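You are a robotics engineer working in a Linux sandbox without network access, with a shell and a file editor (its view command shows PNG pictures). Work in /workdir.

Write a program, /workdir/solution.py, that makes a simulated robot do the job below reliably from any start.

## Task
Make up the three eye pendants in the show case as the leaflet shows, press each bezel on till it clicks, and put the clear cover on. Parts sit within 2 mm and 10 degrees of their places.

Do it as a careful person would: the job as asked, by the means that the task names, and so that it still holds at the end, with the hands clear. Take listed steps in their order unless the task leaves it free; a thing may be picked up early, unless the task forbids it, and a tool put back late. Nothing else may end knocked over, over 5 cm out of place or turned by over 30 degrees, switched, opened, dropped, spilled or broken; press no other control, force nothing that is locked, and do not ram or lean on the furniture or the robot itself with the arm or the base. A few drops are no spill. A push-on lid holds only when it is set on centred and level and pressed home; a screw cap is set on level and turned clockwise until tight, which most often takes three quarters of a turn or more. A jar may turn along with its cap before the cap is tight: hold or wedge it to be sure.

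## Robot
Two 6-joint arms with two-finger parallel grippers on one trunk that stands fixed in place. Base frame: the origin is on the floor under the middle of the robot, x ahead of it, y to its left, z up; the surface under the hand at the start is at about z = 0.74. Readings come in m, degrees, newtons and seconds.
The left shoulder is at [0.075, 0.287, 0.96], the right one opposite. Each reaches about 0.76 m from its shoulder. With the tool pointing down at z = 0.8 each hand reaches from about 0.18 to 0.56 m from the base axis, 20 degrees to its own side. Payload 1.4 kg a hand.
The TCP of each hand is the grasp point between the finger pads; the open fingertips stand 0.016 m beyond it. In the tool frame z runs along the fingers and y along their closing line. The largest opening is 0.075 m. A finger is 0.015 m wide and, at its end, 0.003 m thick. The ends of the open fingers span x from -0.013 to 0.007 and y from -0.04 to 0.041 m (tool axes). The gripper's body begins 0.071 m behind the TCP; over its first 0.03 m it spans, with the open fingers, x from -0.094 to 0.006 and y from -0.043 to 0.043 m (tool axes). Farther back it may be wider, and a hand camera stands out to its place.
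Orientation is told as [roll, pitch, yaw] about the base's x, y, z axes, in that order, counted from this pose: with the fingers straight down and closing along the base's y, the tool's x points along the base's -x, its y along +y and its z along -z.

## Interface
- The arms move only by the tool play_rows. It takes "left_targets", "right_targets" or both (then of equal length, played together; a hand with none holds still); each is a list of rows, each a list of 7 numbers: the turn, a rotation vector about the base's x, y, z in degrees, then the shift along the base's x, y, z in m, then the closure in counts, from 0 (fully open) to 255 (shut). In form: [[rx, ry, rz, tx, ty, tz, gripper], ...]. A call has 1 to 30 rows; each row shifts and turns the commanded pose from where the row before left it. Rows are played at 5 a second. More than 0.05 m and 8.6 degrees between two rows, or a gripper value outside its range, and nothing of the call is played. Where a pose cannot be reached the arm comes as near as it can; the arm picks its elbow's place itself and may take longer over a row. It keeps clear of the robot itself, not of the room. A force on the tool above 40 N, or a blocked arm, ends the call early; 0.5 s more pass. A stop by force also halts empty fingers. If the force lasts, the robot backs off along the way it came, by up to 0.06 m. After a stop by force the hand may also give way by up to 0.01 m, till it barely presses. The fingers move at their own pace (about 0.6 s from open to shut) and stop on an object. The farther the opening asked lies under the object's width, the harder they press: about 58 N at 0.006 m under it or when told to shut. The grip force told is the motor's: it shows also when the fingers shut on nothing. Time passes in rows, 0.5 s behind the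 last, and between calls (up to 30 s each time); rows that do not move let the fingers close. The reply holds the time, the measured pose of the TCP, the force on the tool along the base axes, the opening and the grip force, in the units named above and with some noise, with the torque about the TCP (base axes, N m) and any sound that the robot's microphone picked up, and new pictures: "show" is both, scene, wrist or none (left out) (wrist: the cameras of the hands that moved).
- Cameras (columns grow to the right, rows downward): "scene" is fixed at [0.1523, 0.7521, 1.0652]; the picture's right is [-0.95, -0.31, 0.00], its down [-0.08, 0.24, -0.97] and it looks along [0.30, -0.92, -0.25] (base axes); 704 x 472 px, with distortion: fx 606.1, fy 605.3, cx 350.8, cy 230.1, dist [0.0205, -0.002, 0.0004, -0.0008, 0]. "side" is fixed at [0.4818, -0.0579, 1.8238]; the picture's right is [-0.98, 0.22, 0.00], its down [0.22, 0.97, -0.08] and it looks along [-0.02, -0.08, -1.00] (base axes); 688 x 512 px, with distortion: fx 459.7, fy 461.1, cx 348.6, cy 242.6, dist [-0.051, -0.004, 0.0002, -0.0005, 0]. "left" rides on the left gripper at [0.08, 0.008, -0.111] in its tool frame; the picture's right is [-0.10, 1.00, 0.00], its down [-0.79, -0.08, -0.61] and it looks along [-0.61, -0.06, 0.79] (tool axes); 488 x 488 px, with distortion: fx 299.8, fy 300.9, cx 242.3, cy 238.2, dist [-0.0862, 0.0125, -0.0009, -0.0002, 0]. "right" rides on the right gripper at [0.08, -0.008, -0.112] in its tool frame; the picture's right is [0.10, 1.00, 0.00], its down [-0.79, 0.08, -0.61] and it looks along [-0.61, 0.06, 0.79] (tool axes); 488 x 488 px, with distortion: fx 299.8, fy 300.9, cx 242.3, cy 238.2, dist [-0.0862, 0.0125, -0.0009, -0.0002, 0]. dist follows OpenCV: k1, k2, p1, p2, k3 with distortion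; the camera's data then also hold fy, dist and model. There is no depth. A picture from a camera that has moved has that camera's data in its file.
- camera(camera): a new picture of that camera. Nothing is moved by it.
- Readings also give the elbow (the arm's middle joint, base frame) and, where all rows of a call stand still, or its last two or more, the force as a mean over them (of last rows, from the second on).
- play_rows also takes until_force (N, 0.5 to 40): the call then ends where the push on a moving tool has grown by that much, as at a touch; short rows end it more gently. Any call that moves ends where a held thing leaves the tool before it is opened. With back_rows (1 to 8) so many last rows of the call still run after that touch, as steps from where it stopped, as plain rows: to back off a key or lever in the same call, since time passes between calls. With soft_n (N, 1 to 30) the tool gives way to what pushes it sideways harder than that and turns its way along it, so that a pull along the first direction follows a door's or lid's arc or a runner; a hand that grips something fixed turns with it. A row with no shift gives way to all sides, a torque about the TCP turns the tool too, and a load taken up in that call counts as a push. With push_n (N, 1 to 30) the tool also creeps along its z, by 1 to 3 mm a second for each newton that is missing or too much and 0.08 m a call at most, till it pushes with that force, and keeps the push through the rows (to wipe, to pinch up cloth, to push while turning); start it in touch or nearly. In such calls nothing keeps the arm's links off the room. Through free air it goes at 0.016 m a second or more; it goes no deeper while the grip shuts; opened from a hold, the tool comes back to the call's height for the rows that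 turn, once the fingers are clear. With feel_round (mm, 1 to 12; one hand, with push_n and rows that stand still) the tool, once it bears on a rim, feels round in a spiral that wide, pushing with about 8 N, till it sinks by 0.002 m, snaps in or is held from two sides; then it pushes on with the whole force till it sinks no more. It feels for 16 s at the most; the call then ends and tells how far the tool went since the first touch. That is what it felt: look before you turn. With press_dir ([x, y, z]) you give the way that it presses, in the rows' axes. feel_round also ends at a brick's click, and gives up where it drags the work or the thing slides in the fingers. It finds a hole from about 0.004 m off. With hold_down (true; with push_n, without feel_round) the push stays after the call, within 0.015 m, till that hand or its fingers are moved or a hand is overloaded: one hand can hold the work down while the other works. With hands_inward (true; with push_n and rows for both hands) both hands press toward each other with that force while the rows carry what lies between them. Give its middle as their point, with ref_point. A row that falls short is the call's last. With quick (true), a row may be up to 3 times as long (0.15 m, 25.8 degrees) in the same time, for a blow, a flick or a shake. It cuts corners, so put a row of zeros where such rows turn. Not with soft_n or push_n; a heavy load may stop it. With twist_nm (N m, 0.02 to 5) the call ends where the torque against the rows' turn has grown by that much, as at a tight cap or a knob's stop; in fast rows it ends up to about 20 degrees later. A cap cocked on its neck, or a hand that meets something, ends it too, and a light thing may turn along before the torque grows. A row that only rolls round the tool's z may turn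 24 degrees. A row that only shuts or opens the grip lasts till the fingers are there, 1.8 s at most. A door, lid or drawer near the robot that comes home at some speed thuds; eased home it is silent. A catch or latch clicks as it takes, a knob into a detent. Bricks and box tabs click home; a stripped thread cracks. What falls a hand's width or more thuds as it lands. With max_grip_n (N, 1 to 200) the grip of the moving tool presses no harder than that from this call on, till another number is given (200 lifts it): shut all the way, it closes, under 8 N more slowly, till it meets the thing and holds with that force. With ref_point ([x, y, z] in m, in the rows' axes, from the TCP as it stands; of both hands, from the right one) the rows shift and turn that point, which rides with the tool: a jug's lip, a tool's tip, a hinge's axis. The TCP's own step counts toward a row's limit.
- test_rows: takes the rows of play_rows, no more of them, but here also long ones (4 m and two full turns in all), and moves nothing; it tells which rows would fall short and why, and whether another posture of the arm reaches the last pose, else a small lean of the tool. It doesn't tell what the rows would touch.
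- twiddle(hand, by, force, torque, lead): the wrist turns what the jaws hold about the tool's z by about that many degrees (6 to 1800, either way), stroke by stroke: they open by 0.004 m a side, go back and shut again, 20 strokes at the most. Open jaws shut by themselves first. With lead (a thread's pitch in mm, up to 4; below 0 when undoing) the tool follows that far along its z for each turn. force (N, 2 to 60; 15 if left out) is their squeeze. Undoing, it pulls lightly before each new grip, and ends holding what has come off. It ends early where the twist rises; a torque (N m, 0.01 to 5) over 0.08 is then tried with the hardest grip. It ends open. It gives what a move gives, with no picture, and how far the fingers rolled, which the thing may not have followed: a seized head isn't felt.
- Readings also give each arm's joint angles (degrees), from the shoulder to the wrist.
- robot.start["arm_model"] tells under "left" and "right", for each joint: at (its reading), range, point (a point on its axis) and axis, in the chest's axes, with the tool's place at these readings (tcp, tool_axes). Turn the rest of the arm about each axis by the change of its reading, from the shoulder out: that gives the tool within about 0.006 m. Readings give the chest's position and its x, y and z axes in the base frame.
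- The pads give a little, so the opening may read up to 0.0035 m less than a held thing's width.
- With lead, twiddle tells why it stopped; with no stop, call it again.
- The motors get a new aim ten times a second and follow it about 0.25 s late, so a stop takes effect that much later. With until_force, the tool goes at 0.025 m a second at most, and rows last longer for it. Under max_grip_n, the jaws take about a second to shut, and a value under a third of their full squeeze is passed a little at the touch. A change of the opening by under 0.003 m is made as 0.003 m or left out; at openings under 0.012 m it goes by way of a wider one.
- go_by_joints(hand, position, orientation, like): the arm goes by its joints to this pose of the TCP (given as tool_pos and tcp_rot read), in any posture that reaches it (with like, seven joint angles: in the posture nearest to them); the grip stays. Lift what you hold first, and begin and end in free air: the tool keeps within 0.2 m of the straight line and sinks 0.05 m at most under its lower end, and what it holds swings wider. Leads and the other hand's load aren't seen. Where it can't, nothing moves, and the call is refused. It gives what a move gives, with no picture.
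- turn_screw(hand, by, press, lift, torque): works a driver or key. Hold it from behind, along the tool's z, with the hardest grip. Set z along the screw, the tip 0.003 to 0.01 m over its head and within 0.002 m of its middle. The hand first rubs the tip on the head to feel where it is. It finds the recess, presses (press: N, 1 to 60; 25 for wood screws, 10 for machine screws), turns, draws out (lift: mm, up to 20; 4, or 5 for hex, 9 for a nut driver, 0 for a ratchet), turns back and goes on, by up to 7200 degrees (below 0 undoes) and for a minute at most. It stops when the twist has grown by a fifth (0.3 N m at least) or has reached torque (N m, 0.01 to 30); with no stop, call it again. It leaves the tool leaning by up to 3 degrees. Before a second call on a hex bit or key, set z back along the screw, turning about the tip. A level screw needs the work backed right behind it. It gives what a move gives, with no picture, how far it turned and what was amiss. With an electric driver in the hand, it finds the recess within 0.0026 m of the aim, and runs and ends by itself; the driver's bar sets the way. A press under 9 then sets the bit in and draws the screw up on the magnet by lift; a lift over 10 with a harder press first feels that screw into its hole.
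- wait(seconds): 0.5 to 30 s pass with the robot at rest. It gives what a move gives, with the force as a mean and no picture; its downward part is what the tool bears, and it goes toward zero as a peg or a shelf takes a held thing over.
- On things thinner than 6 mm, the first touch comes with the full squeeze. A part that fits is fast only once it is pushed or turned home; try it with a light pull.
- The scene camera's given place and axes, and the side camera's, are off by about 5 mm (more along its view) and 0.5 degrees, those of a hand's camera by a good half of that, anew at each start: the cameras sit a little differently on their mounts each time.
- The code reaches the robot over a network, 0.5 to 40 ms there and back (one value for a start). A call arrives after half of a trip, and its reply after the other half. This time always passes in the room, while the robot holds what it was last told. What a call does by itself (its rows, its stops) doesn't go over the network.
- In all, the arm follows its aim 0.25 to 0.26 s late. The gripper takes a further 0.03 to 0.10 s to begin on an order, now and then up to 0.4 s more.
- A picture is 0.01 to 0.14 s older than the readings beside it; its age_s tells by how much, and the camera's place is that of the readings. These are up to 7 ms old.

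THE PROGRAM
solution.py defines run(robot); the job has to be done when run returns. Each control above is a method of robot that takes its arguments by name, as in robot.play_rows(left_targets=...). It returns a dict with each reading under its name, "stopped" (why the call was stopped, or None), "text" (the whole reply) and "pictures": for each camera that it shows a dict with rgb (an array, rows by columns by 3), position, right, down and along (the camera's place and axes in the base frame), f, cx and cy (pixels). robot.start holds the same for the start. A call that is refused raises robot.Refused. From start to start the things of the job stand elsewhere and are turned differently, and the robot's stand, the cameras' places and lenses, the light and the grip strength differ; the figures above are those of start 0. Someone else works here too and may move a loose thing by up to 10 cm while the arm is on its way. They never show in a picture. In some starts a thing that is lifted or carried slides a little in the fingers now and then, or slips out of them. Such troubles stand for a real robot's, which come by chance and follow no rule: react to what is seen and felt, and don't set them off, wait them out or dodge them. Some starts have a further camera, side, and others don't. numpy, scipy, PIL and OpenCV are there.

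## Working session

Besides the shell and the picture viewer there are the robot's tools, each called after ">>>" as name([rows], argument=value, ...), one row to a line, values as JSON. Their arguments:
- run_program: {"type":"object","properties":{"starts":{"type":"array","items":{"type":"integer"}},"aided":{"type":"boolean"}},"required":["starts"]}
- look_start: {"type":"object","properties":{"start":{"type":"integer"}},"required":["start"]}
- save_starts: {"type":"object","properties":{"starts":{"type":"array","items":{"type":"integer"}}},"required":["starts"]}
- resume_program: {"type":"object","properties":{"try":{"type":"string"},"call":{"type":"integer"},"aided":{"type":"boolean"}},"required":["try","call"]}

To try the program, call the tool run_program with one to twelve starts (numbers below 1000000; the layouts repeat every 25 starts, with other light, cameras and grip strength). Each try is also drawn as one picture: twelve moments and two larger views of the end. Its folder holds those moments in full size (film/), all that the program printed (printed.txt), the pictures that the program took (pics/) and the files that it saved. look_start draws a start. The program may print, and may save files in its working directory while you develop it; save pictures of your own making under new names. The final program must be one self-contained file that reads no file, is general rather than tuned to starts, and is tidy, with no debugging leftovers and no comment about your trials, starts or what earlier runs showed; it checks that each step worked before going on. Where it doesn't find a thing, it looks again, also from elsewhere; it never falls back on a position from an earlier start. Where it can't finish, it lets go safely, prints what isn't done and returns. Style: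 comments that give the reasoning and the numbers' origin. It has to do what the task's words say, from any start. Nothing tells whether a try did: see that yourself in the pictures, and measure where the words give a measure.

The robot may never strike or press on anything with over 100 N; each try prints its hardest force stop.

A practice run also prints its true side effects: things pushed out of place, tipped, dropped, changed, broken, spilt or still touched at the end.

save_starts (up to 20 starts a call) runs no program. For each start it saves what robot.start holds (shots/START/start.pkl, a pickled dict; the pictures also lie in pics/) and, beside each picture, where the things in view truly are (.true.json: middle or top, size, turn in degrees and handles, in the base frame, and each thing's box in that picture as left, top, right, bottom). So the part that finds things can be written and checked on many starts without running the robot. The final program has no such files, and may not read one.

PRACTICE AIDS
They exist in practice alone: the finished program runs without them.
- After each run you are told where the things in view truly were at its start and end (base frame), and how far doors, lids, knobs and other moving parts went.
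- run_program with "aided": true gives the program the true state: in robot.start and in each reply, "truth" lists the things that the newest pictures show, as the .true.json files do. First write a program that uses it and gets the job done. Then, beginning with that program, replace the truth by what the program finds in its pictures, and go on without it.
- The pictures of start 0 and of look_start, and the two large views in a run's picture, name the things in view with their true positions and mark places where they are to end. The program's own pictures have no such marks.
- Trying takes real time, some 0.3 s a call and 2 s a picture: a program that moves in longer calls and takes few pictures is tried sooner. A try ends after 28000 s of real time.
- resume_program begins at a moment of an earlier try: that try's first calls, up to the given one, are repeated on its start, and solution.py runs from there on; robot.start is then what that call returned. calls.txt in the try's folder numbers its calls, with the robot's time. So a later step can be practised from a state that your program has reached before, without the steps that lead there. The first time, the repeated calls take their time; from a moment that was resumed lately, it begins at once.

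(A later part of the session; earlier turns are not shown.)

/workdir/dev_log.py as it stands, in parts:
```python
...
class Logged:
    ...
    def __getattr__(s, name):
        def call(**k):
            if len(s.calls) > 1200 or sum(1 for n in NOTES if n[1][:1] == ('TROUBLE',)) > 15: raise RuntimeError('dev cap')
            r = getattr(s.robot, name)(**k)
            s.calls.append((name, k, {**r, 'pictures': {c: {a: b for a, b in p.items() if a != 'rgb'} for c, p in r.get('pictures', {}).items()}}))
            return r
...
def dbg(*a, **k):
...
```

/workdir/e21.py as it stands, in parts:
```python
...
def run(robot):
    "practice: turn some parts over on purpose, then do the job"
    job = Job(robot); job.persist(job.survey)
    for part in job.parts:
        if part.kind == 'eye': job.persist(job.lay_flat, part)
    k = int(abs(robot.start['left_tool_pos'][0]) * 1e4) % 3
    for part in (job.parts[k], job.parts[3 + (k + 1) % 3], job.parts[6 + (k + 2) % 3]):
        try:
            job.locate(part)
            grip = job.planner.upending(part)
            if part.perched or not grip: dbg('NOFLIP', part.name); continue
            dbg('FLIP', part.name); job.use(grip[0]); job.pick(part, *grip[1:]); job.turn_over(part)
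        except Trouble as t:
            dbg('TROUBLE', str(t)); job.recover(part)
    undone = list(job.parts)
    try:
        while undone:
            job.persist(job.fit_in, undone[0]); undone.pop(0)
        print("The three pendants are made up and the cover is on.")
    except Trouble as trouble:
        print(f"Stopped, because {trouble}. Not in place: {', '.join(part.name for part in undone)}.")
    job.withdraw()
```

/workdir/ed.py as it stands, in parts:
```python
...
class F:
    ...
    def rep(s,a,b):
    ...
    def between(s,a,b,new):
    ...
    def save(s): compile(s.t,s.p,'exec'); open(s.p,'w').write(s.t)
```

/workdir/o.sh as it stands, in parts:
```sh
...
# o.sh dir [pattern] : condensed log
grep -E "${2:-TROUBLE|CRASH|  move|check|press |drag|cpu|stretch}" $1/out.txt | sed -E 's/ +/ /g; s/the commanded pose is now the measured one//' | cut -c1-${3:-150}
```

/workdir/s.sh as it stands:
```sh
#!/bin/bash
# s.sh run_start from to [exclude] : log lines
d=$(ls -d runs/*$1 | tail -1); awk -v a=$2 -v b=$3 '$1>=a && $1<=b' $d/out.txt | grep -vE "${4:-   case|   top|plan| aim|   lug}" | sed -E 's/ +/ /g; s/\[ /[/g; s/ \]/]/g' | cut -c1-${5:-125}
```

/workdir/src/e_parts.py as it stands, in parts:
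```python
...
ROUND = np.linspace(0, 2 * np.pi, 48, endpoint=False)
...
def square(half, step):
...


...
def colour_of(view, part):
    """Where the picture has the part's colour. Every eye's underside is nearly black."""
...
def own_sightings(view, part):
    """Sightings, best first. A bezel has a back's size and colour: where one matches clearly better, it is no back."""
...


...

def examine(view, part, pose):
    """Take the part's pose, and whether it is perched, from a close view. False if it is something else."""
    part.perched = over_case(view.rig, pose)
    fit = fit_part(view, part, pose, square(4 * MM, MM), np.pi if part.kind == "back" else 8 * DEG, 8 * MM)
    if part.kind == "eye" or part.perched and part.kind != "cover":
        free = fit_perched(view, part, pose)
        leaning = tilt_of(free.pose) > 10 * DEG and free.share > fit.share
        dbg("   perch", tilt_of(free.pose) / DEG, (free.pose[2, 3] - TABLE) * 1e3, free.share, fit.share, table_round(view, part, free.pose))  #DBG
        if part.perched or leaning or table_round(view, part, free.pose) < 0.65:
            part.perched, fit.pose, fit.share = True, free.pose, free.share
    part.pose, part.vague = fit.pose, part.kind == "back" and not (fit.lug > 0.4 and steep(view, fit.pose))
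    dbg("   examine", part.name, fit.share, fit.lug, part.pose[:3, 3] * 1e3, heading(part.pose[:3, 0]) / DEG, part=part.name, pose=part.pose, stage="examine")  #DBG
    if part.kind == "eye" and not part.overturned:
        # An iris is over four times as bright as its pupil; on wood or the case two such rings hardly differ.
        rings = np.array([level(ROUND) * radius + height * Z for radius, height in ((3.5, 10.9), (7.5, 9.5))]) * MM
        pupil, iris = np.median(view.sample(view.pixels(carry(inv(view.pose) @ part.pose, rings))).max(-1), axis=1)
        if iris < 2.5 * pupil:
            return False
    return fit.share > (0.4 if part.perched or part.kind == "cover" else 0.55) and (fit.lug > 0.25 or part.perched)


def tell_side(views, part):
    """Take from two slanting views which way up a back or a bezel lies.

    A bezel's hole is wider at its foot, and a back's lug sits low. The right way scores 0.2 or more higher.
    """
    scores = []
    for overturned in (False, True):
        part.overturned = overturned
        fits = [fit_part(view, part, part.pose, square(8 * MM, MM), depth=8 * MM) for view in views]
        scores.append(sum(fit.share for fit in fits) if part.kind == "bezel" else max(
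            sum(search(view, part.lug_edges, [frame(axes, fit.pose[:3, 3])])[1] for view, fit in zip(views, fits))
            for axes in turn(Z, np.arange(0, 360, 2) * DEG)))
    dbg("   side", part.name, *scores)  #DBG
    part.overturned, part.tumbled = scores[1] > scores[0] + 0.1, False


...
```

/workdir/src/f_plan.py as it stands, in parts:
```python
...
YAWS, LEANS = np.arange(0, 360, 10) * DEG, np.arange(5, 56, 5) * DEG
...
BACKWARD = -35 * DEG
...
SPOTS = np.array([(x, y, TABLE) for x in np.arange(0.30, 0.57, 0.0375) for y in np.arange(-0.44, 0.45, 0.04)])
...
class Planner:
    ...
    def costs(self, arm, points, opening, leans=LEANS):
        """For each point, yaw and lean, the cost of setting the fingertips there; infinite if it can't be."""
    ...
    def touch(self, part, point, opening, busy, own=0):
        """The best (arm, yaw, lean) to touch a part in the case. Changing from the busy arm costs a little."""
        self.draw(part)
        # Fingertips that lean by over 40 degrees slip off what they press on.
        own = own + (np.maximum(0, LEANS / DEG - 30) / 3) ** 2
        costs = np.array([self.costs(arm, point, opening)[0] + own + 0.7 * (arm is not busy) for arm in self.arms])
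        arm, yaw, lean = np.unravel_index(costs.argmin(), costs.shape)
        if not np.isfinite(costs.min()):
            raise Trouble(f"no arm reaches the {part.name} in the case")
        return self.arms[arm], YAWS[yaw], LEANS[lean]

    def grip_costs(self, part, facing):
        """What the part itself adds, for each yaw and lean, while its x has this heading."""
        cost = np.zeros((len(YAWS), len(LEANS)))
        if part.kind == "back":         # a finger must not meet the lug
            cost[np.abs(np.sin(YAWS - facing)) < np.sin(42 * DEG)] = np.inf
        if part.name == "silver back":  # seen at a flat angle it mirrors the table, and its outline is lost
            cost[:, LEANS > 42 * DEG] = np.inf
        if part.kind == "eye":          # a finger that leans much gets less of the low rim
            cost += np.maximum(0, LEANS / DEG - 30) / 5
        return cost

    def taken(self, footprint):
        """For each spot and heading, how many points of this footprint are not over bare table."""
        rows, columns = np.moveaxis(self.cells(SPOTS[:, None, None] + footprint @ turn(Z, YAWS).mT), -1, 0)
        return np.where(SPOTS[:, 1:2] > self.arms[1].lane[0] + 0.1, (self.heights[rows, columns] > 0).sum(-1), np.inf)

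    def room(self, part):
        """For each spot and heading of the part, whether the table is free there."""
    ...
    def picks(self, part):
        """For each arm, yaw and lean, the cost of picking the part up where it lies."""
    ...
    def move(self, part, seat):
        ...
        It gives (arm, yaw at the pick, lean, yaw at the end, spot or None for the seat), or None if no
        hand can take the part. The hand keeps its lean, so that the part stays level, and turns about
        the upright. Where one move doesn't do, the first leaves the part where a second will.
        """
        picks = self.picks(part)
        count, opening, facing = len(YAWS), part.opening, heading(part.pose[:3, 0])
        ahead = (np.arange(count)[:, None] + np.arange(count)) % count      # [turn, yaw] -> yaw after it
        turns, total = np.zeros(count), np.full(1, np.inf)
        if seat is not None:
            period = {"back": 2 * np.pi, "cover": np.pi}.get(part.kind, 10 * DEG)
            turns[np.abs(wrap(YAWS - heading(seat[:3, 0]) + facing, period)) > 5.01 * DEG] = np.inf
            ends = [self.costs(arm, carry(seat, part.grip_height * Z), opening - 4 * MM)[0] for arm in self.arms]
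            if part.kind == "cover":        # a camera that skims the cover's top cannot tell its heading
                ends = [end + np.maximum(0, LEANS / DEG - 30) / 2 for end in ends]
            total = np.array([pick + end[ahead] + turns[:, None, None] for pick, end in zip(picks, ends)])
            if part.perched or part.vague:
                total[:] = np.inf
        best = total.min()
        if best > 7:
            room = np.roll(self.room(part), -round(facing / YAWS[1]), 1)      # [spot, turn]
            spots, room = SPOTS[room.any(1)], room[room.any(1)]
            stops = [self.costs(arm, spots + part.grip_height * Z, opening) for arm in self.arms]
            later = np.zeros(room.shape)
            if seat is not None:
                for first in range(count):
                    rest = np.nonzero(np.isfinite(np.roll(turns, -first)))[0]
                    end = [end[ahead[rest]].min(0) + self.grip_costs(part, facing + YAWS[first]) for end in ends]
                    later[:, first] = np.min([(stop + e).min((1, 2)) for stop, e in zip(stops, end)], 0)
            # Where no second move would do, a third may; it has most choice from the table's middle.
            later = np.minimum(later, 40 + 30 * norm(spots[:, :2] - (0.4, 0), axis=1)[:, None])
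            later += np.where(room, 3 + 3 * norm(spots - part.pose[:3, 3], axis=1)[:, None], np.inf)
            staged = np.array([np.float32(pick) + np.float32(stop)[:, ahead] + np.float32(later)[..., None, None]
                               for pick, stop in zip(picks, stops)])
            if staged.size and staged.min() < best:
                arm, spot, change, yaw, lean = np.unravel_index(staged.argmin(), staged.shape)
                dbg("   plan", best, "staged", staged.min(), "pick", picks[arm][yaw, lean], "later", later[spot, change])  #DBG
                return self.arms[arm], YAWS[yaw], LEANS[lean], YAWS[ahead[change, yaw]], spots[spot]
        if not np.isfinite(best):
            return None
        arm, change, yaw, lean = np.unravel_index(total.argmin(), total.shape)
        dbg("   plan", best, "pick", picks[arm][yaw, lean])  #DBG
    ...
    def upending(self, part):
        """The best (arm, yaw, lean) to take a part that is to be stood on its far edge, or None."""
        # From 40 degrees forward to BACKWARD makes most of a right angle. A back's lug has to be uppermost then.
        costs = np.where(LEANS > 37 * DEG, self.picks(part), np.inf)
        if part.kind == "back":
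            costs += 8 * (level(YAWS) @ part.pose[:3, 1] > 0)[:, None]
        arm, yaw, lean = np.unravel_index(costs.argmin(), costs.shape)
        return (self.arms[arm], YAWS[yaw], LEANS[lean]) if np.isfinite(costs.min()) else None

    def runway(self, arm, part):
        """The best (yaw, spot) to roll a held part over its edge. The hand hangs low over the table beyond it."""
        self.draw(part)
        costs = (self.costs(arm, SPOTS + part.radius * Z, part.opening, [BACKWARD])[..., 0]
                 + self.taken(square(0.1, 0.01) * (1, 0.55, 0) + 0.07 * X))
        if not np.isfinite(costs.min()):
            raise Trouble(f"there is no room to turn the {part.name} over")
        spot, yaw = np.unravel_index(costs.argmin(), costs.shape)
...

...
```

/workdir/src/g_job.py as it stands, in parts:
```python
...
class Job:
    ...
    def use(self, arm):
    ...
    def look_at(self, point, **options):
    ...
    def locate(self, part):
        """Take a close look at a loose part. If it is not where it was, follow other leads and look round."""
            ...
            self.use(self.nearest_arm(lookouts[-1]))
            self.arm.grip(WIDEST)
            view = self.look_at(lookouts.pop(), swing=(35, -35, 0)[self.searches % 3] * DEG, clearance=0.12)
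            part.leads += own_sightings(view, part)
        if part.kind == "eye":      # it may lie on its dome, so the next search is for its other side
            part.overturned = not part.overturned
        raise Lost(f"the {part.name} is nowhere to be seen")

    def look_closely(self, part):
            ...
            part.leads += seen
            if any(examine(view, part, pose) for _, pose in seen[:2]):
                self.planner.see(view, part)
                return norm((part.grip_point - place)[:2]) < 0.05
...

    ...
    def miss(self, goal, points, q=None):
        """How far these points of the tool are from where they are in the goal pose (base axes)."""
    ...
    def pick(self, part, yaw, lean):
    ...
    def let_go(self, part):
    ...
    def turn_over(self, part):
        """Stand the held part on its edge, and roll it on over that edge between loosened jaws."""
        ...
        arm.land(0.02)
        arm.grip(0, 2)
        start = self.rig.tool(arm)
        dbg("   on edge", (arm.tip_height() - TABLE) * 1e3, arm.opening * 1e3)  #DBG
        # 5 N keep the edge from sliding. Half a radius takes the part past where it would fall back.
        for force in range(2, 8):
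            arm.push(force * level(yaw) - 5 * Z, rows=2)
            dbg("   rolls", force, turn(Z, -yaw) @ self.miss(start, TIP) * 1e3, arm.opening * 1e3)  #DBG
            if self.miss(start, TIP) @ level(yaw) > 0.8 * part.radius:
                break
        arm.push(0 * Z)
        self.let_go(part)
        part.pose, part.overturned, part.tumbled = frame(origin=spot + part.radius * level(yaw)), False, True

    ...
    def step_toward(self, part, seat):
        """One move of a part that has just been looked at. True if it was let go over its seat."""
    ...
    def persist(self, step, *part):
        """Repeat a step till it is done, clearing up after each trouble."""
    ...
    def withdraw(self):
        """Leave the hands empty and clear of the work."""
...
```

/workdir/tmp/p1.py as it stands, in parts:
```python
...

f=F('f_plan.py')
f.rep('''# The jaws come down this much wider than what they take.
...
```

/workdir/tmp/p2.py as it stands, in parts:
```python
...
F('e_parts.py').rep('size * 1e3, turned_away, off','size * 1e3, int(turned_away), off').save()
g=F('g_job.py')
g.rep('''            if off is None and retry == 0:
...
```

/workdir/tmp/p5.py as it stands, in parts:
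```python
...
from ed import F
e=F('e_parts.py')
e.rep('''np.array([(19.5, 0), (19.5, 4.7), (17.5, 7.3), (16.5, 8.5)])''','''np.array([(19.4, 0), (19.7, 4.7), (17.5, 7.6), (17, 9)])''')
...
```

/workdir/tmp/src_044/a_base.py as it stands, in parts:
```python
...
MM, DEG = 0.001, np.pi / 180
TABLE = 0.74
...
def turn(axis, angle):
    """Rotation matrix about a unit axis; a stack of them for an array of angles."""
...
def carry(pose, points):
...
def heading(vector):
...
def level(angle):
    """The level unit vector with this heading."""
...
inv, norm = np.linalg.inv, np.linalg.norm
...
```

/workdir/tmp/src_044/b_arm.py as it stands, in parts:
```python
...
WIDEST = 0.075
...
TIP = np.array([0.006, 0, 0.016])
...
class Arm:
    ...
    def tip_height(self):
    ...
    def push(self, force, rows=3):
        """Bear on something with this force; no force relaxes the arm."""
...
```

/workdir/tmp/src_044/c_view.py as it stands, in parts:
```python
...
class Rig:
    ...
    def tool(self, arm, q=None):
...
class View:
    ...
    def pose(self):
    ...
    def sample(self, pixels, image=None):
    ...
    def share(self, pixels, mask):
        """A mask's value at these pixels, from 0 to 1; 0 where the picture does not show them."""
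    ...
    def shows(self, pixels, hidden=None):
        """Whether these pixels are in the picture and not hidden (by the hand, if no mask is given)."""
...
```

View /workdir/tmp/s.png

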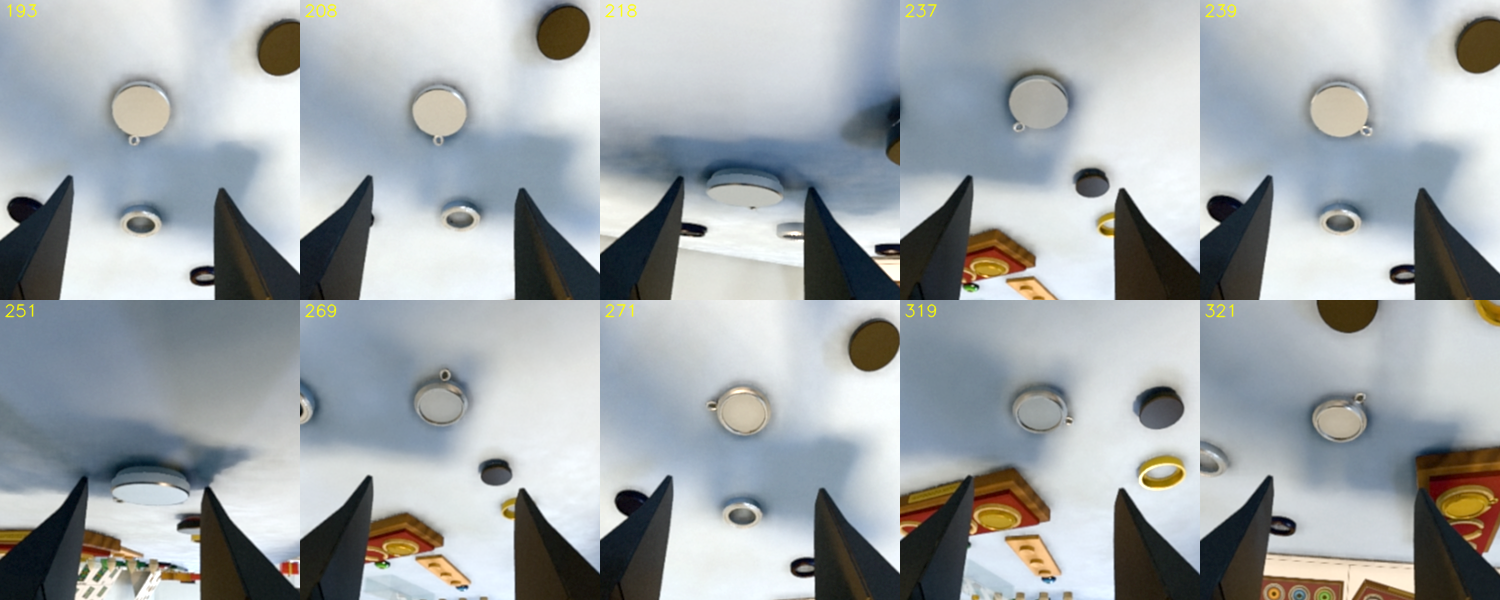

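```bash
cd /workdir && cat > tmp/edit.py <<'E'
import sys; sys.path.insert(0,'/workdir')
from ed import F
f=F('e_parts.py')
f.between('''    if part.kind == "eye" and not part.overturned:
        # An iris is over''','''def tell_side''','''    if part.kind == "eye":
        return fit.share > 0.5 and iris_shows(view, part)
    return fit.share > (0.4 if part.perched or part.kind == "cover" else 0.55) and (fit.lug > 0.25 or part.perched)


''')
f.rep('''def examine(view, part, pose):''','''def iris_shows(view, part):
    """Whether an eye at the part's pose has its colour, and a pupil unless it is overturned."""
    rings = np.array([level(ROUND) * radius + height * Z for radius, height in ((3.5, 10.9), (7.5, 9.5))]) * MM
    pixels = view.pixels(carry(inv(view.pose) @ part.pose, rings))
    # An iris is over four times as bright as its pupil; on wood or the case two such rings hardly differ.
    pupil, iris = np.median(view.sample(pixels).max(-1), axis=1)
    coloured = view.share(pixels, colour_of(view, part))[1].sum() > 0.5 * view.shows(pixels[1]).sum()
    return coloured and (part.overturned or iris > 2.5 * pupil)


def examine(view, part, pose):''')
f.rep('''A bezel's hole is wider at its foot, and a back's lug sits low. The right way scores 0.2 or more higher.''',
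 '''A bezel's hole is wider at its foot, and a back's lug sits low. Overturned, they score 0.3 or more higher that way.''')
f.rep('scores[0] + 0.1, False','scores[0] + 0.15, False')
f.save()

f=F('f_plan.py')
f.rep('''            cost += np.maximum(0, LEANS / DEG - 30) / 5
        return cost
''','''            cost += np.maximum(0, LEANS / DEG - 30) / 5
        return cost

    def upending_costs(self, part, facing):
        """What is added for a grip that is to stand the part on its far edge, where a lug must not be."""
        # From 40 degrees forward to BACKWARD makes most of a right angle.
        able = (LEANS > 37 * DEG) & ((np.sin(YAWS - facing) < 0) | (part.kind != "back"))[:, None]
        return np.where(able, 0, np.inf)
''')
f.between('''        # From 40 degrees forward to BACKWARD makes most of a right angle. A back's''','''        arm, yaw, lean = np.unravel_index(costs.argmin(), costs.shape)
        return (self''','''        costs = self.picks(part) + self.upending_costs(part, heading(part.pose[:3, 0]))
''')
f.rep('''"""The best (arm, yaw, lean) to take a part that is to be stood on its far edge, or None."""''','''"""The best (arm, yaw, lean) to take a part that is to be turned over, or None."""''')
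f.rep('''            if seat is not None:
                for first in range(count):
                    rest = np.nonzero(np.isfinite(np.roll(turns, -first)))[0]
                    end = [end[ahead[rest]].min(0) + self.grip_costs(part, facing + YAWS[first]) for end in ends]
                    later[:, first] = np.min([(stop + e).min((1, 2)) for stop, e in zip(stops, end)], 0)
''','''            for first in range(count):
                own = self.grip_costs(part, facing + YAWS[first])
                if seat is not None:
                    rest = np.nonzero(np.isfinite(np.roll(turns, -first)))[0]
                    later[:, first] = np.min([(stop + own + end[ahead[rest]].min(0)).min((1, 2))
                                              for stop, end in zip(stops, ends)], 0)
                elif part.overturned:
                    later[:, first] = (stops + own + self.upending_costs(part, facing + YAWS[first])).min((0, 2, 3))
''')
f.rep('''                 + self.taken(square(0.1, 0.01) * (1, 0.55, 0) + 0.07 * X))
''','''                 + self.taken(square(0.1, 0.01) * (1, 0.55, 0) + 0.07 * X))
        costs[SPOTS[:, 0] < 0.37] += 20     # there the hand may roll it on till it is too near the trunk
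''')
f.save()
E
python tmp/edit.py && sed -i 's/> 1200 or/> 2600 or/; s/> 15: raise/> 30: raise/' dev_log.py && sed -i "s/            dbg('TROUBLE', str(t)); job.recover(part)/            dbg('TROUBLE', str(t)); job.persist(lambda p: job.recover(p) or True, part)/" e21.py && python build.py e21.py
```

```text
(no output)
```

>>> run_program(starts=[251,256,261,262], aided=true)

```text
start 251: the program ran to its end; ended at 1353 s after 884 calls; force stops 0; side effects: none; picture: runs/050_start251/film.png
truly, at the start (base frame, m): show case middle [0.563, -0.002, 0.755], turned -88.0 degrees; locket back middle [0.363, -0.213, 0.744], turned 84.0 degrees; locket eye middle [0.588, 0.269, 0.746], turned -84.0 degrees; locket back middle [0.599, -0.244, 0.744], turned 87.0 degrees; locket eye middle [0.452, 0.138, 0.746], turned -128.0 degrees; locket back middle [0.461, 0.021, 0.744], turned -108.0 degrees; locket eye middle [0.37, 0.068, 0.746], turned 81.0 degrees; case cover middle [0.643, 0.373, 0.766], turned -20.0 degrees; snap bezel middle [0.511, -0.159, 0.745], turned 132.0 degrees; snap bezel middle [0.481, -0.241, 0.745], turned 22.0 degrees; snap bezel middle [0.385, -0.086, 0.745], turned 148.0 degrees; drying board middle [0.46, 0.285, 0.747], turned -90.0 degrees
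truly, at the end (base frame, m): show case middle [0.563, -0.002, 0.755], turned -88.0 degrees; locket back middle [0.563, 0.054, 0.77], turned -88.0 degrees; locket eye middle [0.558, 0.054, 0.778], turned -104.0 degrees; locket back middle [0.565, -0.002, 0.77], turned -85.0 degrees; locket eye middle [0.56, -0.002, 0.778], turned -149.0 degrees; locket back middle [0.567, -0.058, 0.77], turned -88.0 degrees; locket eye middle [0.369, -0.246, 0.746], turned 34.0 degrees; case cover middle [0.643, 0.373, 0.766], turned -20.0 degrees; snap bezel middle [0.562, -0.166, 0.76], turned 1.0 degrees; snap bezel middle [0.481, -0.241, 0.745], turned 22.0 degrees; snap bezel middle [0.385, -0.086, 0.745], turned 148.0 degrees; drying board middle [0.46, 0.285, 0.747], turned -90.0 degrees; clay horn middle [0.45, 0.53, 0.76], turned -90.0 degrees; clay horn middle [0.508, 0.53, 0.76], turned -90.0 degrees; clay horn middle [0.566, 0.53, 0.76], turned -90.0 degrees; dragon eye middle [0.45, 0.655, 0.75], turned -65.0 degrees
Trying again, because the orange eye is nowhere to be seen.
Trying again, because the orange eye is nowhere to be seen.
Trying again, because the orange eye is nowhere to be seen.
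Stopped, because the orange eye is nowhere to be seen. Not in place: orange eye, gold bezel, silver bezel, black bezel, cover.

start 256: the program ran to its end; ended at 1021 s after 708 calls; force stops 0; side effects: none; picture: runs/050_start256/film.png
truly, at the start (base frame, m): show case middle [0.546, -0.124, 0.755], turned 34.0 degrees; locket back middle [0.593, -0.257, 0.744], turned 93.0 degrees; locket eye middle [0.4, 0.105, 0.746], turned 176.0 degrees; locket back middle [0.337, -0.43, 0.744], turned -168.0 degrees; locket eye middle [0.394, 0.212, 0.746], turned -58.0 degrees; locket back middle [0.378, -0.035, 0.744], turned -149.0 degrees; locket eye middle [0.414, 0.268, 0.746], turned 0.0 degrees; case cover middle [0.579, 0.082, 0.766], turned 123.0 degrees; snap bezel middle [0.422, -0.361, 0.745], turned 150.0 degrees; snap bezel middle [0.381, -0.134, 0.745], turned 126.0 degrees; snap bezel middle [0.572, -0.368, 0.745], turned 99.0 degrees; drying board middle [0.46, 0.185, 0.747], turned -90.0 degrees; clay horn middle [0.45, 0.43, 0.76], turned -90.0 degrees; clay horn middle [0.508, 0.43, 0.76], turned -90.0 degrees
truly, at the end (base frame, m): 
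Trying again, because the blue eye is nowhere to be seen.
Trying again, because the blue eye is nowhere to be seen.
Trying again, because the blue eye is nowhere to be seen.
Stopped, because the blue eye is nowhere to be seen. Not in place: blue eye, orange eye, gold bezel, silver bezel, black bezel, cover.

start 261: the program ran to its end; ended at 1208 s after 801 calls; force stops 0; side effects: none; picture: runs/050_start261/film.png
truly, at the start (base frame, m): show case middle [0.315, 0.063, 0.755], turned -94.0 degrees; locket back middle [0.581, -0.046, 0.744], turned -17.0 degrees; locket eye middle [0.519, 0.145, 0.751], turned -127.0 degrees; locket back middle [0.507, 0.029, 0.744], turned -81.0 degrees; locket eye middle [0.653, 0.038, 0.746], turned 91.0 degrees; locket back middle [0.551, -0.199, 0.744], turned -143.0 degrees; locket eye middle [0.455, 0.304, 0.757], turned -54.0 degrees; case cover middle [0.602, 0.201, 0.766], turned -88.0 degrees; snap bezel middle [0.444, -0.234, 0.745], turned 20.0 degrees; snap bezel middle [0.434, 0.066, 0.745], turned 65.0 degrees; snap bezel middle [0.521, -0.308, 0.745], turned -170.0 degrees; drying board middle [0.471, 0.226, 0.747], turned -70.0 degrees; clay horn middle [0.5, 0.48, 0.76], turned -90.0 degrees; clay horn middle [0.558, 0.48, 0.76], turned -90.0 degrees; clay horn middle [0.616, 0.48, 0.76], turned -90.0 degrees
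truly, at the end (base frame, m): show case middle [0.316, 0.064, 0.755], turned -94.0 degrees; locket back middle [0.322, 0.12, 0.77], turned -95.0 degrees; locket eye middle [0.317, 0.12, 0.778], turned -112.0 degrees; locket back middle [0.318, 0.064, 0.77], turned -96.0 degrees; locket eye middle [0.313, 0.064, 0.778], turned 57.0 degrees; locket back middle [0.313, 0.008, 0.77], turned -95.0 degrees; locket eye middle [0.309, 0.008, 0.778], turned 123.0 degrees; case cover middle [0.316, 0.064, 0.784], turned -94.0 degrees; snap bezel middle [0.317, 0.12, 0.776], turned 68.0 degrees; snap bezel middle [0.313, 0.064, 0.776], turned 87.0 degrees; snap bezel middle [0.309, 0.008, 0.776], turned -109.0 degrees; drying board middle [0.474, 0.225, 0.747], turned -69.0 degrees; clay horn middle [0.5, 0.48, 0.76], turned -90.0 degrees; clay horn middle [0.558, 0.48, 0.76], turned -90.0 degrees; dragon eye middle [0.5, 0.605, 0.75], turned -65.0 degrees; clay horn middle [0.616, 0.48, 0.76], turned -90.0 degrees
Trying again, because the orange eye is nowhere to be seen.
Trying again, because a finger has landed on something beside the silver bezel.
The three pendants are made up and the cover is on.

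start 262: the program ran to its end; ended at 1262 s after 843 calls; force stops 0; side effects: none; picture: runs/050_start262/film.png
truly, at the start (base frame, m): show case middle [0.506, 0.008, 0.755], turned 11.0 degrees; locket back middle [0.476, -0.406, 0.744], turned 162.0 degrees; locket eye middle [0.56, 0.114, 0.746], turned -157.0 degrees; locket back middle [0.515, -0.279, 0.744], turned 180.0 degrees; locket eye middle [0.468, 0.304, 0.746], turned 75.0 degrees; locket back middle [0.381, -0.342, 0.744], turned -118.0 degrees; locket eye middle [0.372, 0.114, 0.746], turned -68.0 degrees; case cover middle [0.606, 0.276, 0.766], turned -83.0 degrees; snap bezel middle [0.558, -0.109, 0.745], turned -36.0 degrees; snap bezel middle [0.425, -0.238, 0.745], turned -174.0 degrees; snap bezel middle [0.556, -0.2, 0.745], turned -30.0 degrees; drying board middle [0.46, 0.185, 0.747], turned -90.0 degrees; clay horn middle [0.45, 0.43, 0.76], turned -90.0 degrees; clay horn middle [0.508, 0.43, 0.76], turned -90.0 degrees; clay horn middle [0.566, 0.43, 0.76], turned -90.0 degrees; clay horn middle [0.624, 0.43, 0.76], turned -90.0 degrees
truly, at the end (base frame, m): show case middle [0.506, 0.008, 0.755], turned 11.0 degrees; locket back middle [0.45, -0.001, 0.77], turned 11.0 degrees; locket eye middle [0.451, -0.006, 0.778], turned -176.0 degrees; locket back middle [0.506, 0.009, 0.77], turned 11.0 degrees; locket eye middle [0.507, 0.004, 0.778], turned 45.0 degrees; locket back middle [0.561, 0.02, 0.77], turned 11.0 degrees; locket eye middle [0.36, -0.301, 0.746], turned 65.0 degrees; case cover middle [0.606, 0.276, 0.766], turned -83.0 degrees; snap bezel middle [0.565, -0.386, 0.745], turned -19.0 degrees; snap bezel middle [0.425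, -0.238, 0.745], turned -174.0 degrees; snap bezel middle [0.556, -0.2, 0.745], turned -30.0 degrees; clay horn middle [0.45, 0.43, 0.76], turned -90.0 degrees; clay horn middle [0.508, 0.43, 0.76], turned -90.0 degrees; drying board middle [0.46, 0.185, 0.747], turned -90.0 degrees; dragon eye middle [0.45, 0.555, 0.75], turned -65.0 degrees; clay horn middle [0.566, 0.43, 0.76], turned -90.0 degrees
Trying again, because the gold back is not where it was.
Trying again, because the orange eye is nowhere to be seen.
Trying again, because the orange eye is nowhere to be seen.
Trying again, because the orange eye is nowhere to be seen.
Stopped, because the orange eye is nowhere to be seen. Not in place: orange eye, gold bezel, silver bezel, black bezel, cover.
```

```bash
cd /workdir; for s in 251 256 261 262; do echo == $s; grep -E "FLIP|side|upend|TROUBLE|runway" runs/050_start$s/out.txt | cut -c1-100 | head -24; done; ./s.sh 050_start256 480 640 | head -50
```

```text
== 251
67 FLIP silver back
77    runway 8.8 [ 0.37 -0.28  0.74] 320.0
91 FLIP orange eye
101    runway 3.45 [0.37 0.04 0.74] 140.0
114 FLIP gold bezel
124    runway 4.25 [ 0.56 -0.16  0.74] 270.0
197    side silver back 0.43 1.51
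219   upend silver back left 290.0 40.0
236    runway 1.91 [0.37 0.4  0.74] 70.0
255    side silver back 1.56 1.49
508 TROUBLE the orange eye is nowhere to be seen
520   upend orange eye right 50.0 40.0
531    runway 1.69 [ 0.37 -0.24  0.74] 50.0
676 TROUBLE the orange eye is nowhere to be seen
713   upend orange eye right 340.0 40.0
729    runway 1.7 [ 0.37 -0.24  0.74] 50.0
883 TROUBLE the orange eye is nowhere to be seen
== 256
67 FLIP gold back
77    runway 3.95 [ 0.37 -0.28  0.74] 120.0
78 TROUBLE the right arm was stopped: stopped in row 5 (right hand): the held thing left the tool; t
85 FLIP blue eye
100    runway 2.73 [0.37 0.36 0.74] 90.0
117 FLIP black bezel
127    runway 3.96 [ 0.37 -0.28  0.74] 120.0
149    side gold back 1.85 0.72
396 TROUBLE the blue eye is nowhere to be seen
465   upend blue eye left 0.0 40.0
475    runway 1.72 [0.37 0.36 0.74] 50.0
555 TROUBLE the blue eye is nowhere to be seen
617   upend blue eye left 10.0 40.0
627    runway 1.72 [0.37 0.36 0.74] 50.0
707 TROUBLE the blue eye is nowhere to be seen
== 261
101 NOFLIP silver back
104 FLIP orange eye
115    runway 2.02 [0.37 0.44 0.74] 330.0
131 FLIP gold bezel
142    runway 1.73 [ 0.37 -0.32  0.74] 40.0
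456 TROUBLE the orange eye is nowhere to be seen
498   upend orange eye left 20.0 40.0
508    runway 1.97 [0.37 0.4  0.74] 70.0
563    side gold bezel 1.28 1.78
566   upend gold bezel right 0.0 40.0
576    runway 1.73 [ 0.37 -0.32  0.74] 40.0
596    side gold bezel 1.71 1.22
661 TROUBLE a finger has landed on something beside the silver bezel
670    side silver bezel 1.78 1.06
== 262
84 FLIP silver back
94    runway 2.15 [ 0.37 -0.12  0.74] 330.0
109 FLIP orange eye
121    runway 4.18 [0.37 0.08 0.74] 160.0
136 FLIP gold bezel
146    runway 4.31 [ 0.56 -0.44  0.74] 90.0
162 TROUBLE the gold back is not where it was
174    side gold back 1.91 1.61
224    side silver back 0.34 1.57
227   upend silver back right 40.0 40.0
242    runway 2.14 [ 0.37 -0.12  0.74] 330.0
261    side silver back 1.91 0.94
518 TROUBLE the orange eye is nowhere to be seen
523   upend orange eye right 50.0 40.0
541    runway 1.61 [ 0.37 -0.32  0.74] 320.0
681 TROUBLE the orange eye is nowhere to be seen
687   upend orange eye right 330.0 40.0
702    runway 1.61 [ 0.37 -0.32  0.74] 320.0
842 TROUBLE the orange eye is nowhere to be seen
480 rolls 2 [12.15 1.49 -13.58] 29.4
481 rolls 3 [19.7 3.45 -19.87] 29.4
484 fit_in blue eye
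555 TROUBLE the blue eye is nowhere to be seen
557 fit_in blue eye
617 perch 1.21 -4.18 1.0 1.0 0.88
617 examine blue eye 1.0 1 [374.97 362.73 735.37] -0.0
617 upend blue eye left 10.0 40.0
620 track 0.9 1 [-0.34 -0.51 6.2]
624 track 0.92 1 [-4.95 -0.78 0.15]
624 straddle [-0.42 -0.21 0.] -1.21 0.51 [-4.4 -1.5 7.9]
625 gripped 29.2 21.6
627 in hand 0.65 1 [-0.02 -0.29 0. -0.22 0.72 -0.54] 29.2
627 runway 1.72 [0.37 0.36 0.74] 50.0
631 on edge 22.18 29.4
632 rolls 2 [11.31 1.93 -11.93] 29.4
633 rolls 3 [18.12 2.43 -18.1] 29.4
636 fit_in blue eye
```

```bash
cd /workdir && for s in 251 256 261 262; do echo == $s; grep -E "FLIP|upend|on edge|rolls" runs/050_start$s/out.txt | sed -E 's/ +/ /g; s/\[ /[/g; s/ \]/]/g' | awk '/FLIP|upend/{printf "\n%s |", $0; next} /on edge/{printf " edge %s", $4; next} {printf " %s%s,%s", $3,$4,$6}'; echo; done; cat snap.py resume.py; sed -n '/def land/,/def push/p;/def push/,/def drag/p' src/b_arm.py; grep -n "^TIP" -B2 -A3 src/a_base.py; sed -n '/def hand_outline/,/^def /p' src/a_base.py src/b_arm.py
```

```text
== 251

67 FLIP silver back | edge 14.62 2[1.59,-1.12] 3[5.93,-1.83] 4[21.09,-9.1]
91 FLIP orange eye | edge 16.05 2[3.94,-1.49] 3[9.3,-2.35] 4[19.71,-7.11]
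114 FLIP gold bezel | edge 12.41 2[8.27,-9.31] 3[9.67,-10.18] 4[11.63,-10.42] 5[17.68,-10.57]
219 upend silver back left 290.0 40.0 | edge 13.41 2[1.93,-0.87] 3[9.1,-1.74] 4[20.44,-5.24]
520 upend orange eye right 50.0 40.0 | edge 9.19 2[2.03,-0.18] 3[5.16,-1.74] 4[13.02,-3.25]
713 upend orange eye right 340.0 40.0 | edge 8.66 2[4.01,-1.28] 3[6.54,-2.47] 4[8.71,-2.64] 5[13.35,-3.26]
== 256

67 FLIP gold back |
85 FLIP blue eye | edge 9.02 2[1.62,-1.14] 3[2.01,-1.2] 4[5.45,-1.54] 5[13.98,-4.16]
117 FLIP black bezel | edge 19.77 2[3.35,-4.57] 3[9.82,-11.93] 4[10.89,-12.67] 5[11.93,-12.78] 6[14.46,-12.86] 7[16.65,-13.01]
465 upend blue eye left 0.0 40.0 | edge 23.65 2[12.15,-13.58] 3[19.7,-19.87]
617 upend blue eye left 10.0 40.0 | edge 22.18 2[11.31,-11.93] 3[18.12,-18.1]
== 261

101 NOFLIP silver back |
104 FLIP orange eye | edge 13.76 2[2.11,-1.08] 3[3.,-1.11] 4[4.95,-1.39] 5[8.82,-2.07] 6[22.33,-7.19]
131 FLIP gold bezel | edge 16.21 2[2.11,-0.68] 3[6.6,-2.67] 4[11.05,-3.68] 5[22.25,-10.14]
498 upend orange eye left 20.0 40.0 | edge 11.42 2[1.95,-0.89] 3[3.33,-0.57] 4[6.35,-0.95] 5[13.54,-1.8]
566 upend gold bezel right 0.0 40.0 | edge 17.53 2[1.17,-0.63] 3[2.4,-0.84] 4[4.42,-0.97] 5[8.93,-1.95] 6[14.53,-3.36] 7[30.54,-10.36]
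== 262

84 FLIP silver back | edge 15.97 2[1.76,-1.17] 3[6.91,-1.79] 4[18.08,-5.37]
109 FLIP orange eye | edge 17.23 2[4.73,-1.96] 3[9.63,-2.73] 4[21.84,-8.04]
136 FLIP gold bezel | edge 16.49 2[5.09,-3.04] 3[14.83,-8.4] 4[22.78,-12.3]
227 upend silver back right 40.0 40.0 | edge 13.72 2[1.15,-1.11] 3[3.07,-1.33] 4[8.86,-1.94] 5[20.38,-4.58]
523 upend orange eye right 50.0 40.0 | edge 8.75 2[2.04,-0.41] 3[9.34,-3.63] 4[12.95,-3.99]
687 upend orange eye right 330.0 40.0 | edge 9.1 2[2.82,-0.62] 3[6.37,-1.66] 4[12.34,-2.05]
"snap.py run_start n: replay the logged program till the step that begins at call n; save its state to tmp/state.pkl (use: build.py resume.py)"
import sys,glob,pickle,os,numpy as np
from data import *
d=glob.glob('/workdir/runs/*'+sys.argv[1])[-1]; n=int(sys.argv[2]); L=load(d)
src=open(d+'/solution.py').read().split('# ---- development only')[0]
class Done(BaseException): pass
class R:
    class Refused(Exception): pass
    start={**L['start'],'pictures':{c:pic(L,0,c) for c in('left','right')}}; k=0
    def __getattr__(s,name):
        def call(**kw):
            nm,_,r=L['calls'][R.k]; R.k+=1; assert nm==name,(R.k,nm,name)
            return {**r,'pictures':{c:pic(L,R.k,c) for c in r.get('pictures',{})}}
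        return call
G={}
def dbg(*a,**k):
    if R.k>=n and a and a[0] in('fit_in','lay_flat'): raise Done(a)
G['dbg']=dbg; exec(compile(src,'old','exec'),G); jobs=[]
init=G['Job'].__init__
def keep(s,r): jobs.append(s); init(s,r)
G['Job'].__init__=keep
try: G['run'](R())
except Done as e: step=e.args[0]
j=jobs[0]; plain=lambda o:{k:v for k,v in vars(o).items() if isinstance(v,(np.ndarray,np.generic,int,float,bool,list,str,type(None))) and k not in('arms','parts','failures')}
S=dict(job=plain(j),arm=j.arm.name,arms=[plain(a) for a in j.arms],rig=plain(j.rig),mounts=[j.rig.mounts[a] for a in j.arms],parts=[plain(p) for p in j.parts],planner=plain(j.planner),step=step)
pickle.dump(S,open('/workdir/tmp/state_%s_%d.pkl'%(sys.argv[1],R.k),'wb')); print('resume at call',R.k,step)
def restored(robot, name):
    import pickle
    S = pickle.load(open('/workdir/tmp/state_%s.pkl' % name, 'rb'))
    robot.start.setdefault('pictures', {})
    for c in ('left', 'right'):
        robot.start['pictures'].setdefault(c, dict(right=X, down=Y, along=Z, position=X))
    job = Job(robot)
    vars(job).update(S['job']); vars(job.rig).update(S['rig']); vars(job.planner).update(S['planner'])
    for a, s, m in zip(job.arms, S['arms'], S['mounts']):
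        vars(a).update(s); job.rig.mounts[a] = m
    for p, s in zip(job.parts, S['parts']): vars(p).update(s)
    job.arm = job.arms[S['arm'] == 'right']
    return job, [p.name for p in job.parts].index(S['step'][1])
def carry_on(job, k, last=10):
    try:
        for part in job.parts[k:last]: job.persist(job.fit_in, part)
        print('done')
    except Trouble as t: print('stopped', t)
    def land(self, depth):
        """Sink by about this much and on till the fingertips rest on something."""
        self.sink(depth + 2 * MM)
        for _ in range(4):
            before = self.tip_height()
            self.sink(max(5 * MM, FRICTION[1] * self.lever(self.q)))    # a smaller turn may stick
            if before - self.tip_height() < 1.2 * MM:
                return
        raise Trouble("the fingers found nothing to rest on")

    def wind(self, q, force):
        """How far the aims have to lie beyond the joints for this force at the fingertips."""
        return jacobian(self.side, q, TIP)[3:].T @ force / STIFFNESS

    def push(self, force, rows=3):
    def push(self, force, rows=3):
        """Bear on something with this force; no force relaxes the arm."""
        wind = self.wind(self.q, force)
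        aim = self.q + self.sag + wind + np.clip(wind, -FRICTION, FRICTION)
        self.play([*np.linspace(self.aim, aim, rows + 1)[1:], aim])

    def drag(self, shift, force):
def hand_outline(opening):
    """Points on the outside of the fingers, the gripper's body and the camera (tool frame)."""
    points = []
    for up in np.array([0, 4, 9, 16, 25, 36, 50, 67]) * MM:
        # A finger is a wedge: 10 mm by 3 mm at its end, and wider on the side away from the camera.
        for x in np.linspace(TIP[0], -0.004 - 0.95 * up - 6 * up**2, 3 + int(up / 0.012)):
            for y in (opening / 2, opening / 2 + 0.003 + 0.3 * up):
                points += [(x, y, TIP[2] - up), (x, -y, TIP[2] - up)]
    for x, z in ((0.097, -0.098), (0.111, -0.116), (0.063, -0.124)):
        points += [(x, y, z) for y in (-0.03, -0.01, 0.01, 0.03)]
    return np.array(points)


def span(poses):
```

```bash
cd /workdir && cat > tmp/edit.py <<'E'
import sys; sys.path.insert(0,'/workdir')
from ed import F
f=F('e_parts.py')
f.rep('''def tell_side(views, part):''','''def on_dome(view, part):
    """Whether the view shows an eye that lies upside down. It is then taken for this one."""
    part.overturned = True
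    part.overturned = any(examine(view, part, pose) for _, pose in own_sightings(view, part)[:2])
    return part.overturned


def tell_side(views, part):''')
f.save()
f=F('g_job.py')
f.rep('''        if part.kind == "eye":      # it may lie on its dome, so the next search is for its other side
            part.overturned = not part.overturned
''','')
f.rep('''        self.arm.grip(WIDEST)
        for swing in (0, 45 * DEG, -45 * DEG):
''','''        self.arm.grip(WIDEST)
        part.overturned &= part.kind != "eye"       # an eye's side is told anew at each look
        for swing in (0, 45 * DEG, -45 * DEG):
''')
f.rep('''            if any(examine(view, part, pose) for _, pose in seen[:2]):
''','''            if (any(examine(view, part, pose) for _, pose in seen[:2])
                    or part.kind == "eye" and part.tumbled and on_dome(view, part)):
''')
f.between('''        arm.grip(0, 2)
        start = self.rig.tool(arm)''','''        arm.push(0 * Z)
        self.let_go(part)
        part.pose, part.overturned''','''        arm.grip(0, 2)
        dbg("   on edge", (arm.tip_height() - TABLE) * 1e3, arm.opening * 1e3)  #DBG
        # 5 N keep the edge from sliding; the first push only takes up the slack.
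        arm.push(2 * level(yaw) - 5 * Z)
        start = self.rig.tool(arm)
        for force in range(3, 10):
            arm.push(force * level(yaw) - 5 * Z, rows=2)
            dbg("   rolls", force, turn(Z, -yaw) @ self.miss(start, TIP) * 1e3, (arm.tip_height() - TABLE) * 1e3)  #DBG
            if self.miss(start, TIP) @ level(yaw) > 18 * MM:        # well past where it would fall back
                break
''')
f.save()
E
python tmp/edit.py && cat > e22.py <<'E'
def run(robot):
    "practice: turn parts over and back again"
    job = Job(robot); job.persist(job.survey)
    def there_and_back(part):
        job.locate(part)
        if part.perched: job.step_toward(part, None); return False
        if part.tumbled and part.kind != 'eye':
            tell_side([job.look_at(part.grip_point, swing=swing * DEG, lean=25 * DEG) for swing in (40, -40)], part); job.locate(part)
        dbg('STATE', part.name, 'down' if part.overturned else 'up')
        if part.overturned: part.was_down = True; job.step_toward(part, None); return False
        if getattr(part, 'was_down', False): return True
        grip = job.planner.upending(part)
        if not grip: dbg('NOFLIP'); return True
        dbg('FLIP', part.name); job.use(grip[0]); job.pick(part, *grip[1:]); job.turn_over(part)
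    for k in (3, 4, 5, 6, 7, 8, 1):
        try: job.persist(there_and_back, job.parts[k])
        except Trouble as t: print('GAVE UP', t); dbg('GAVEUP', str(t))
    job.withdraw()
E
python build.py e22.py
```

```text
(no output)
```

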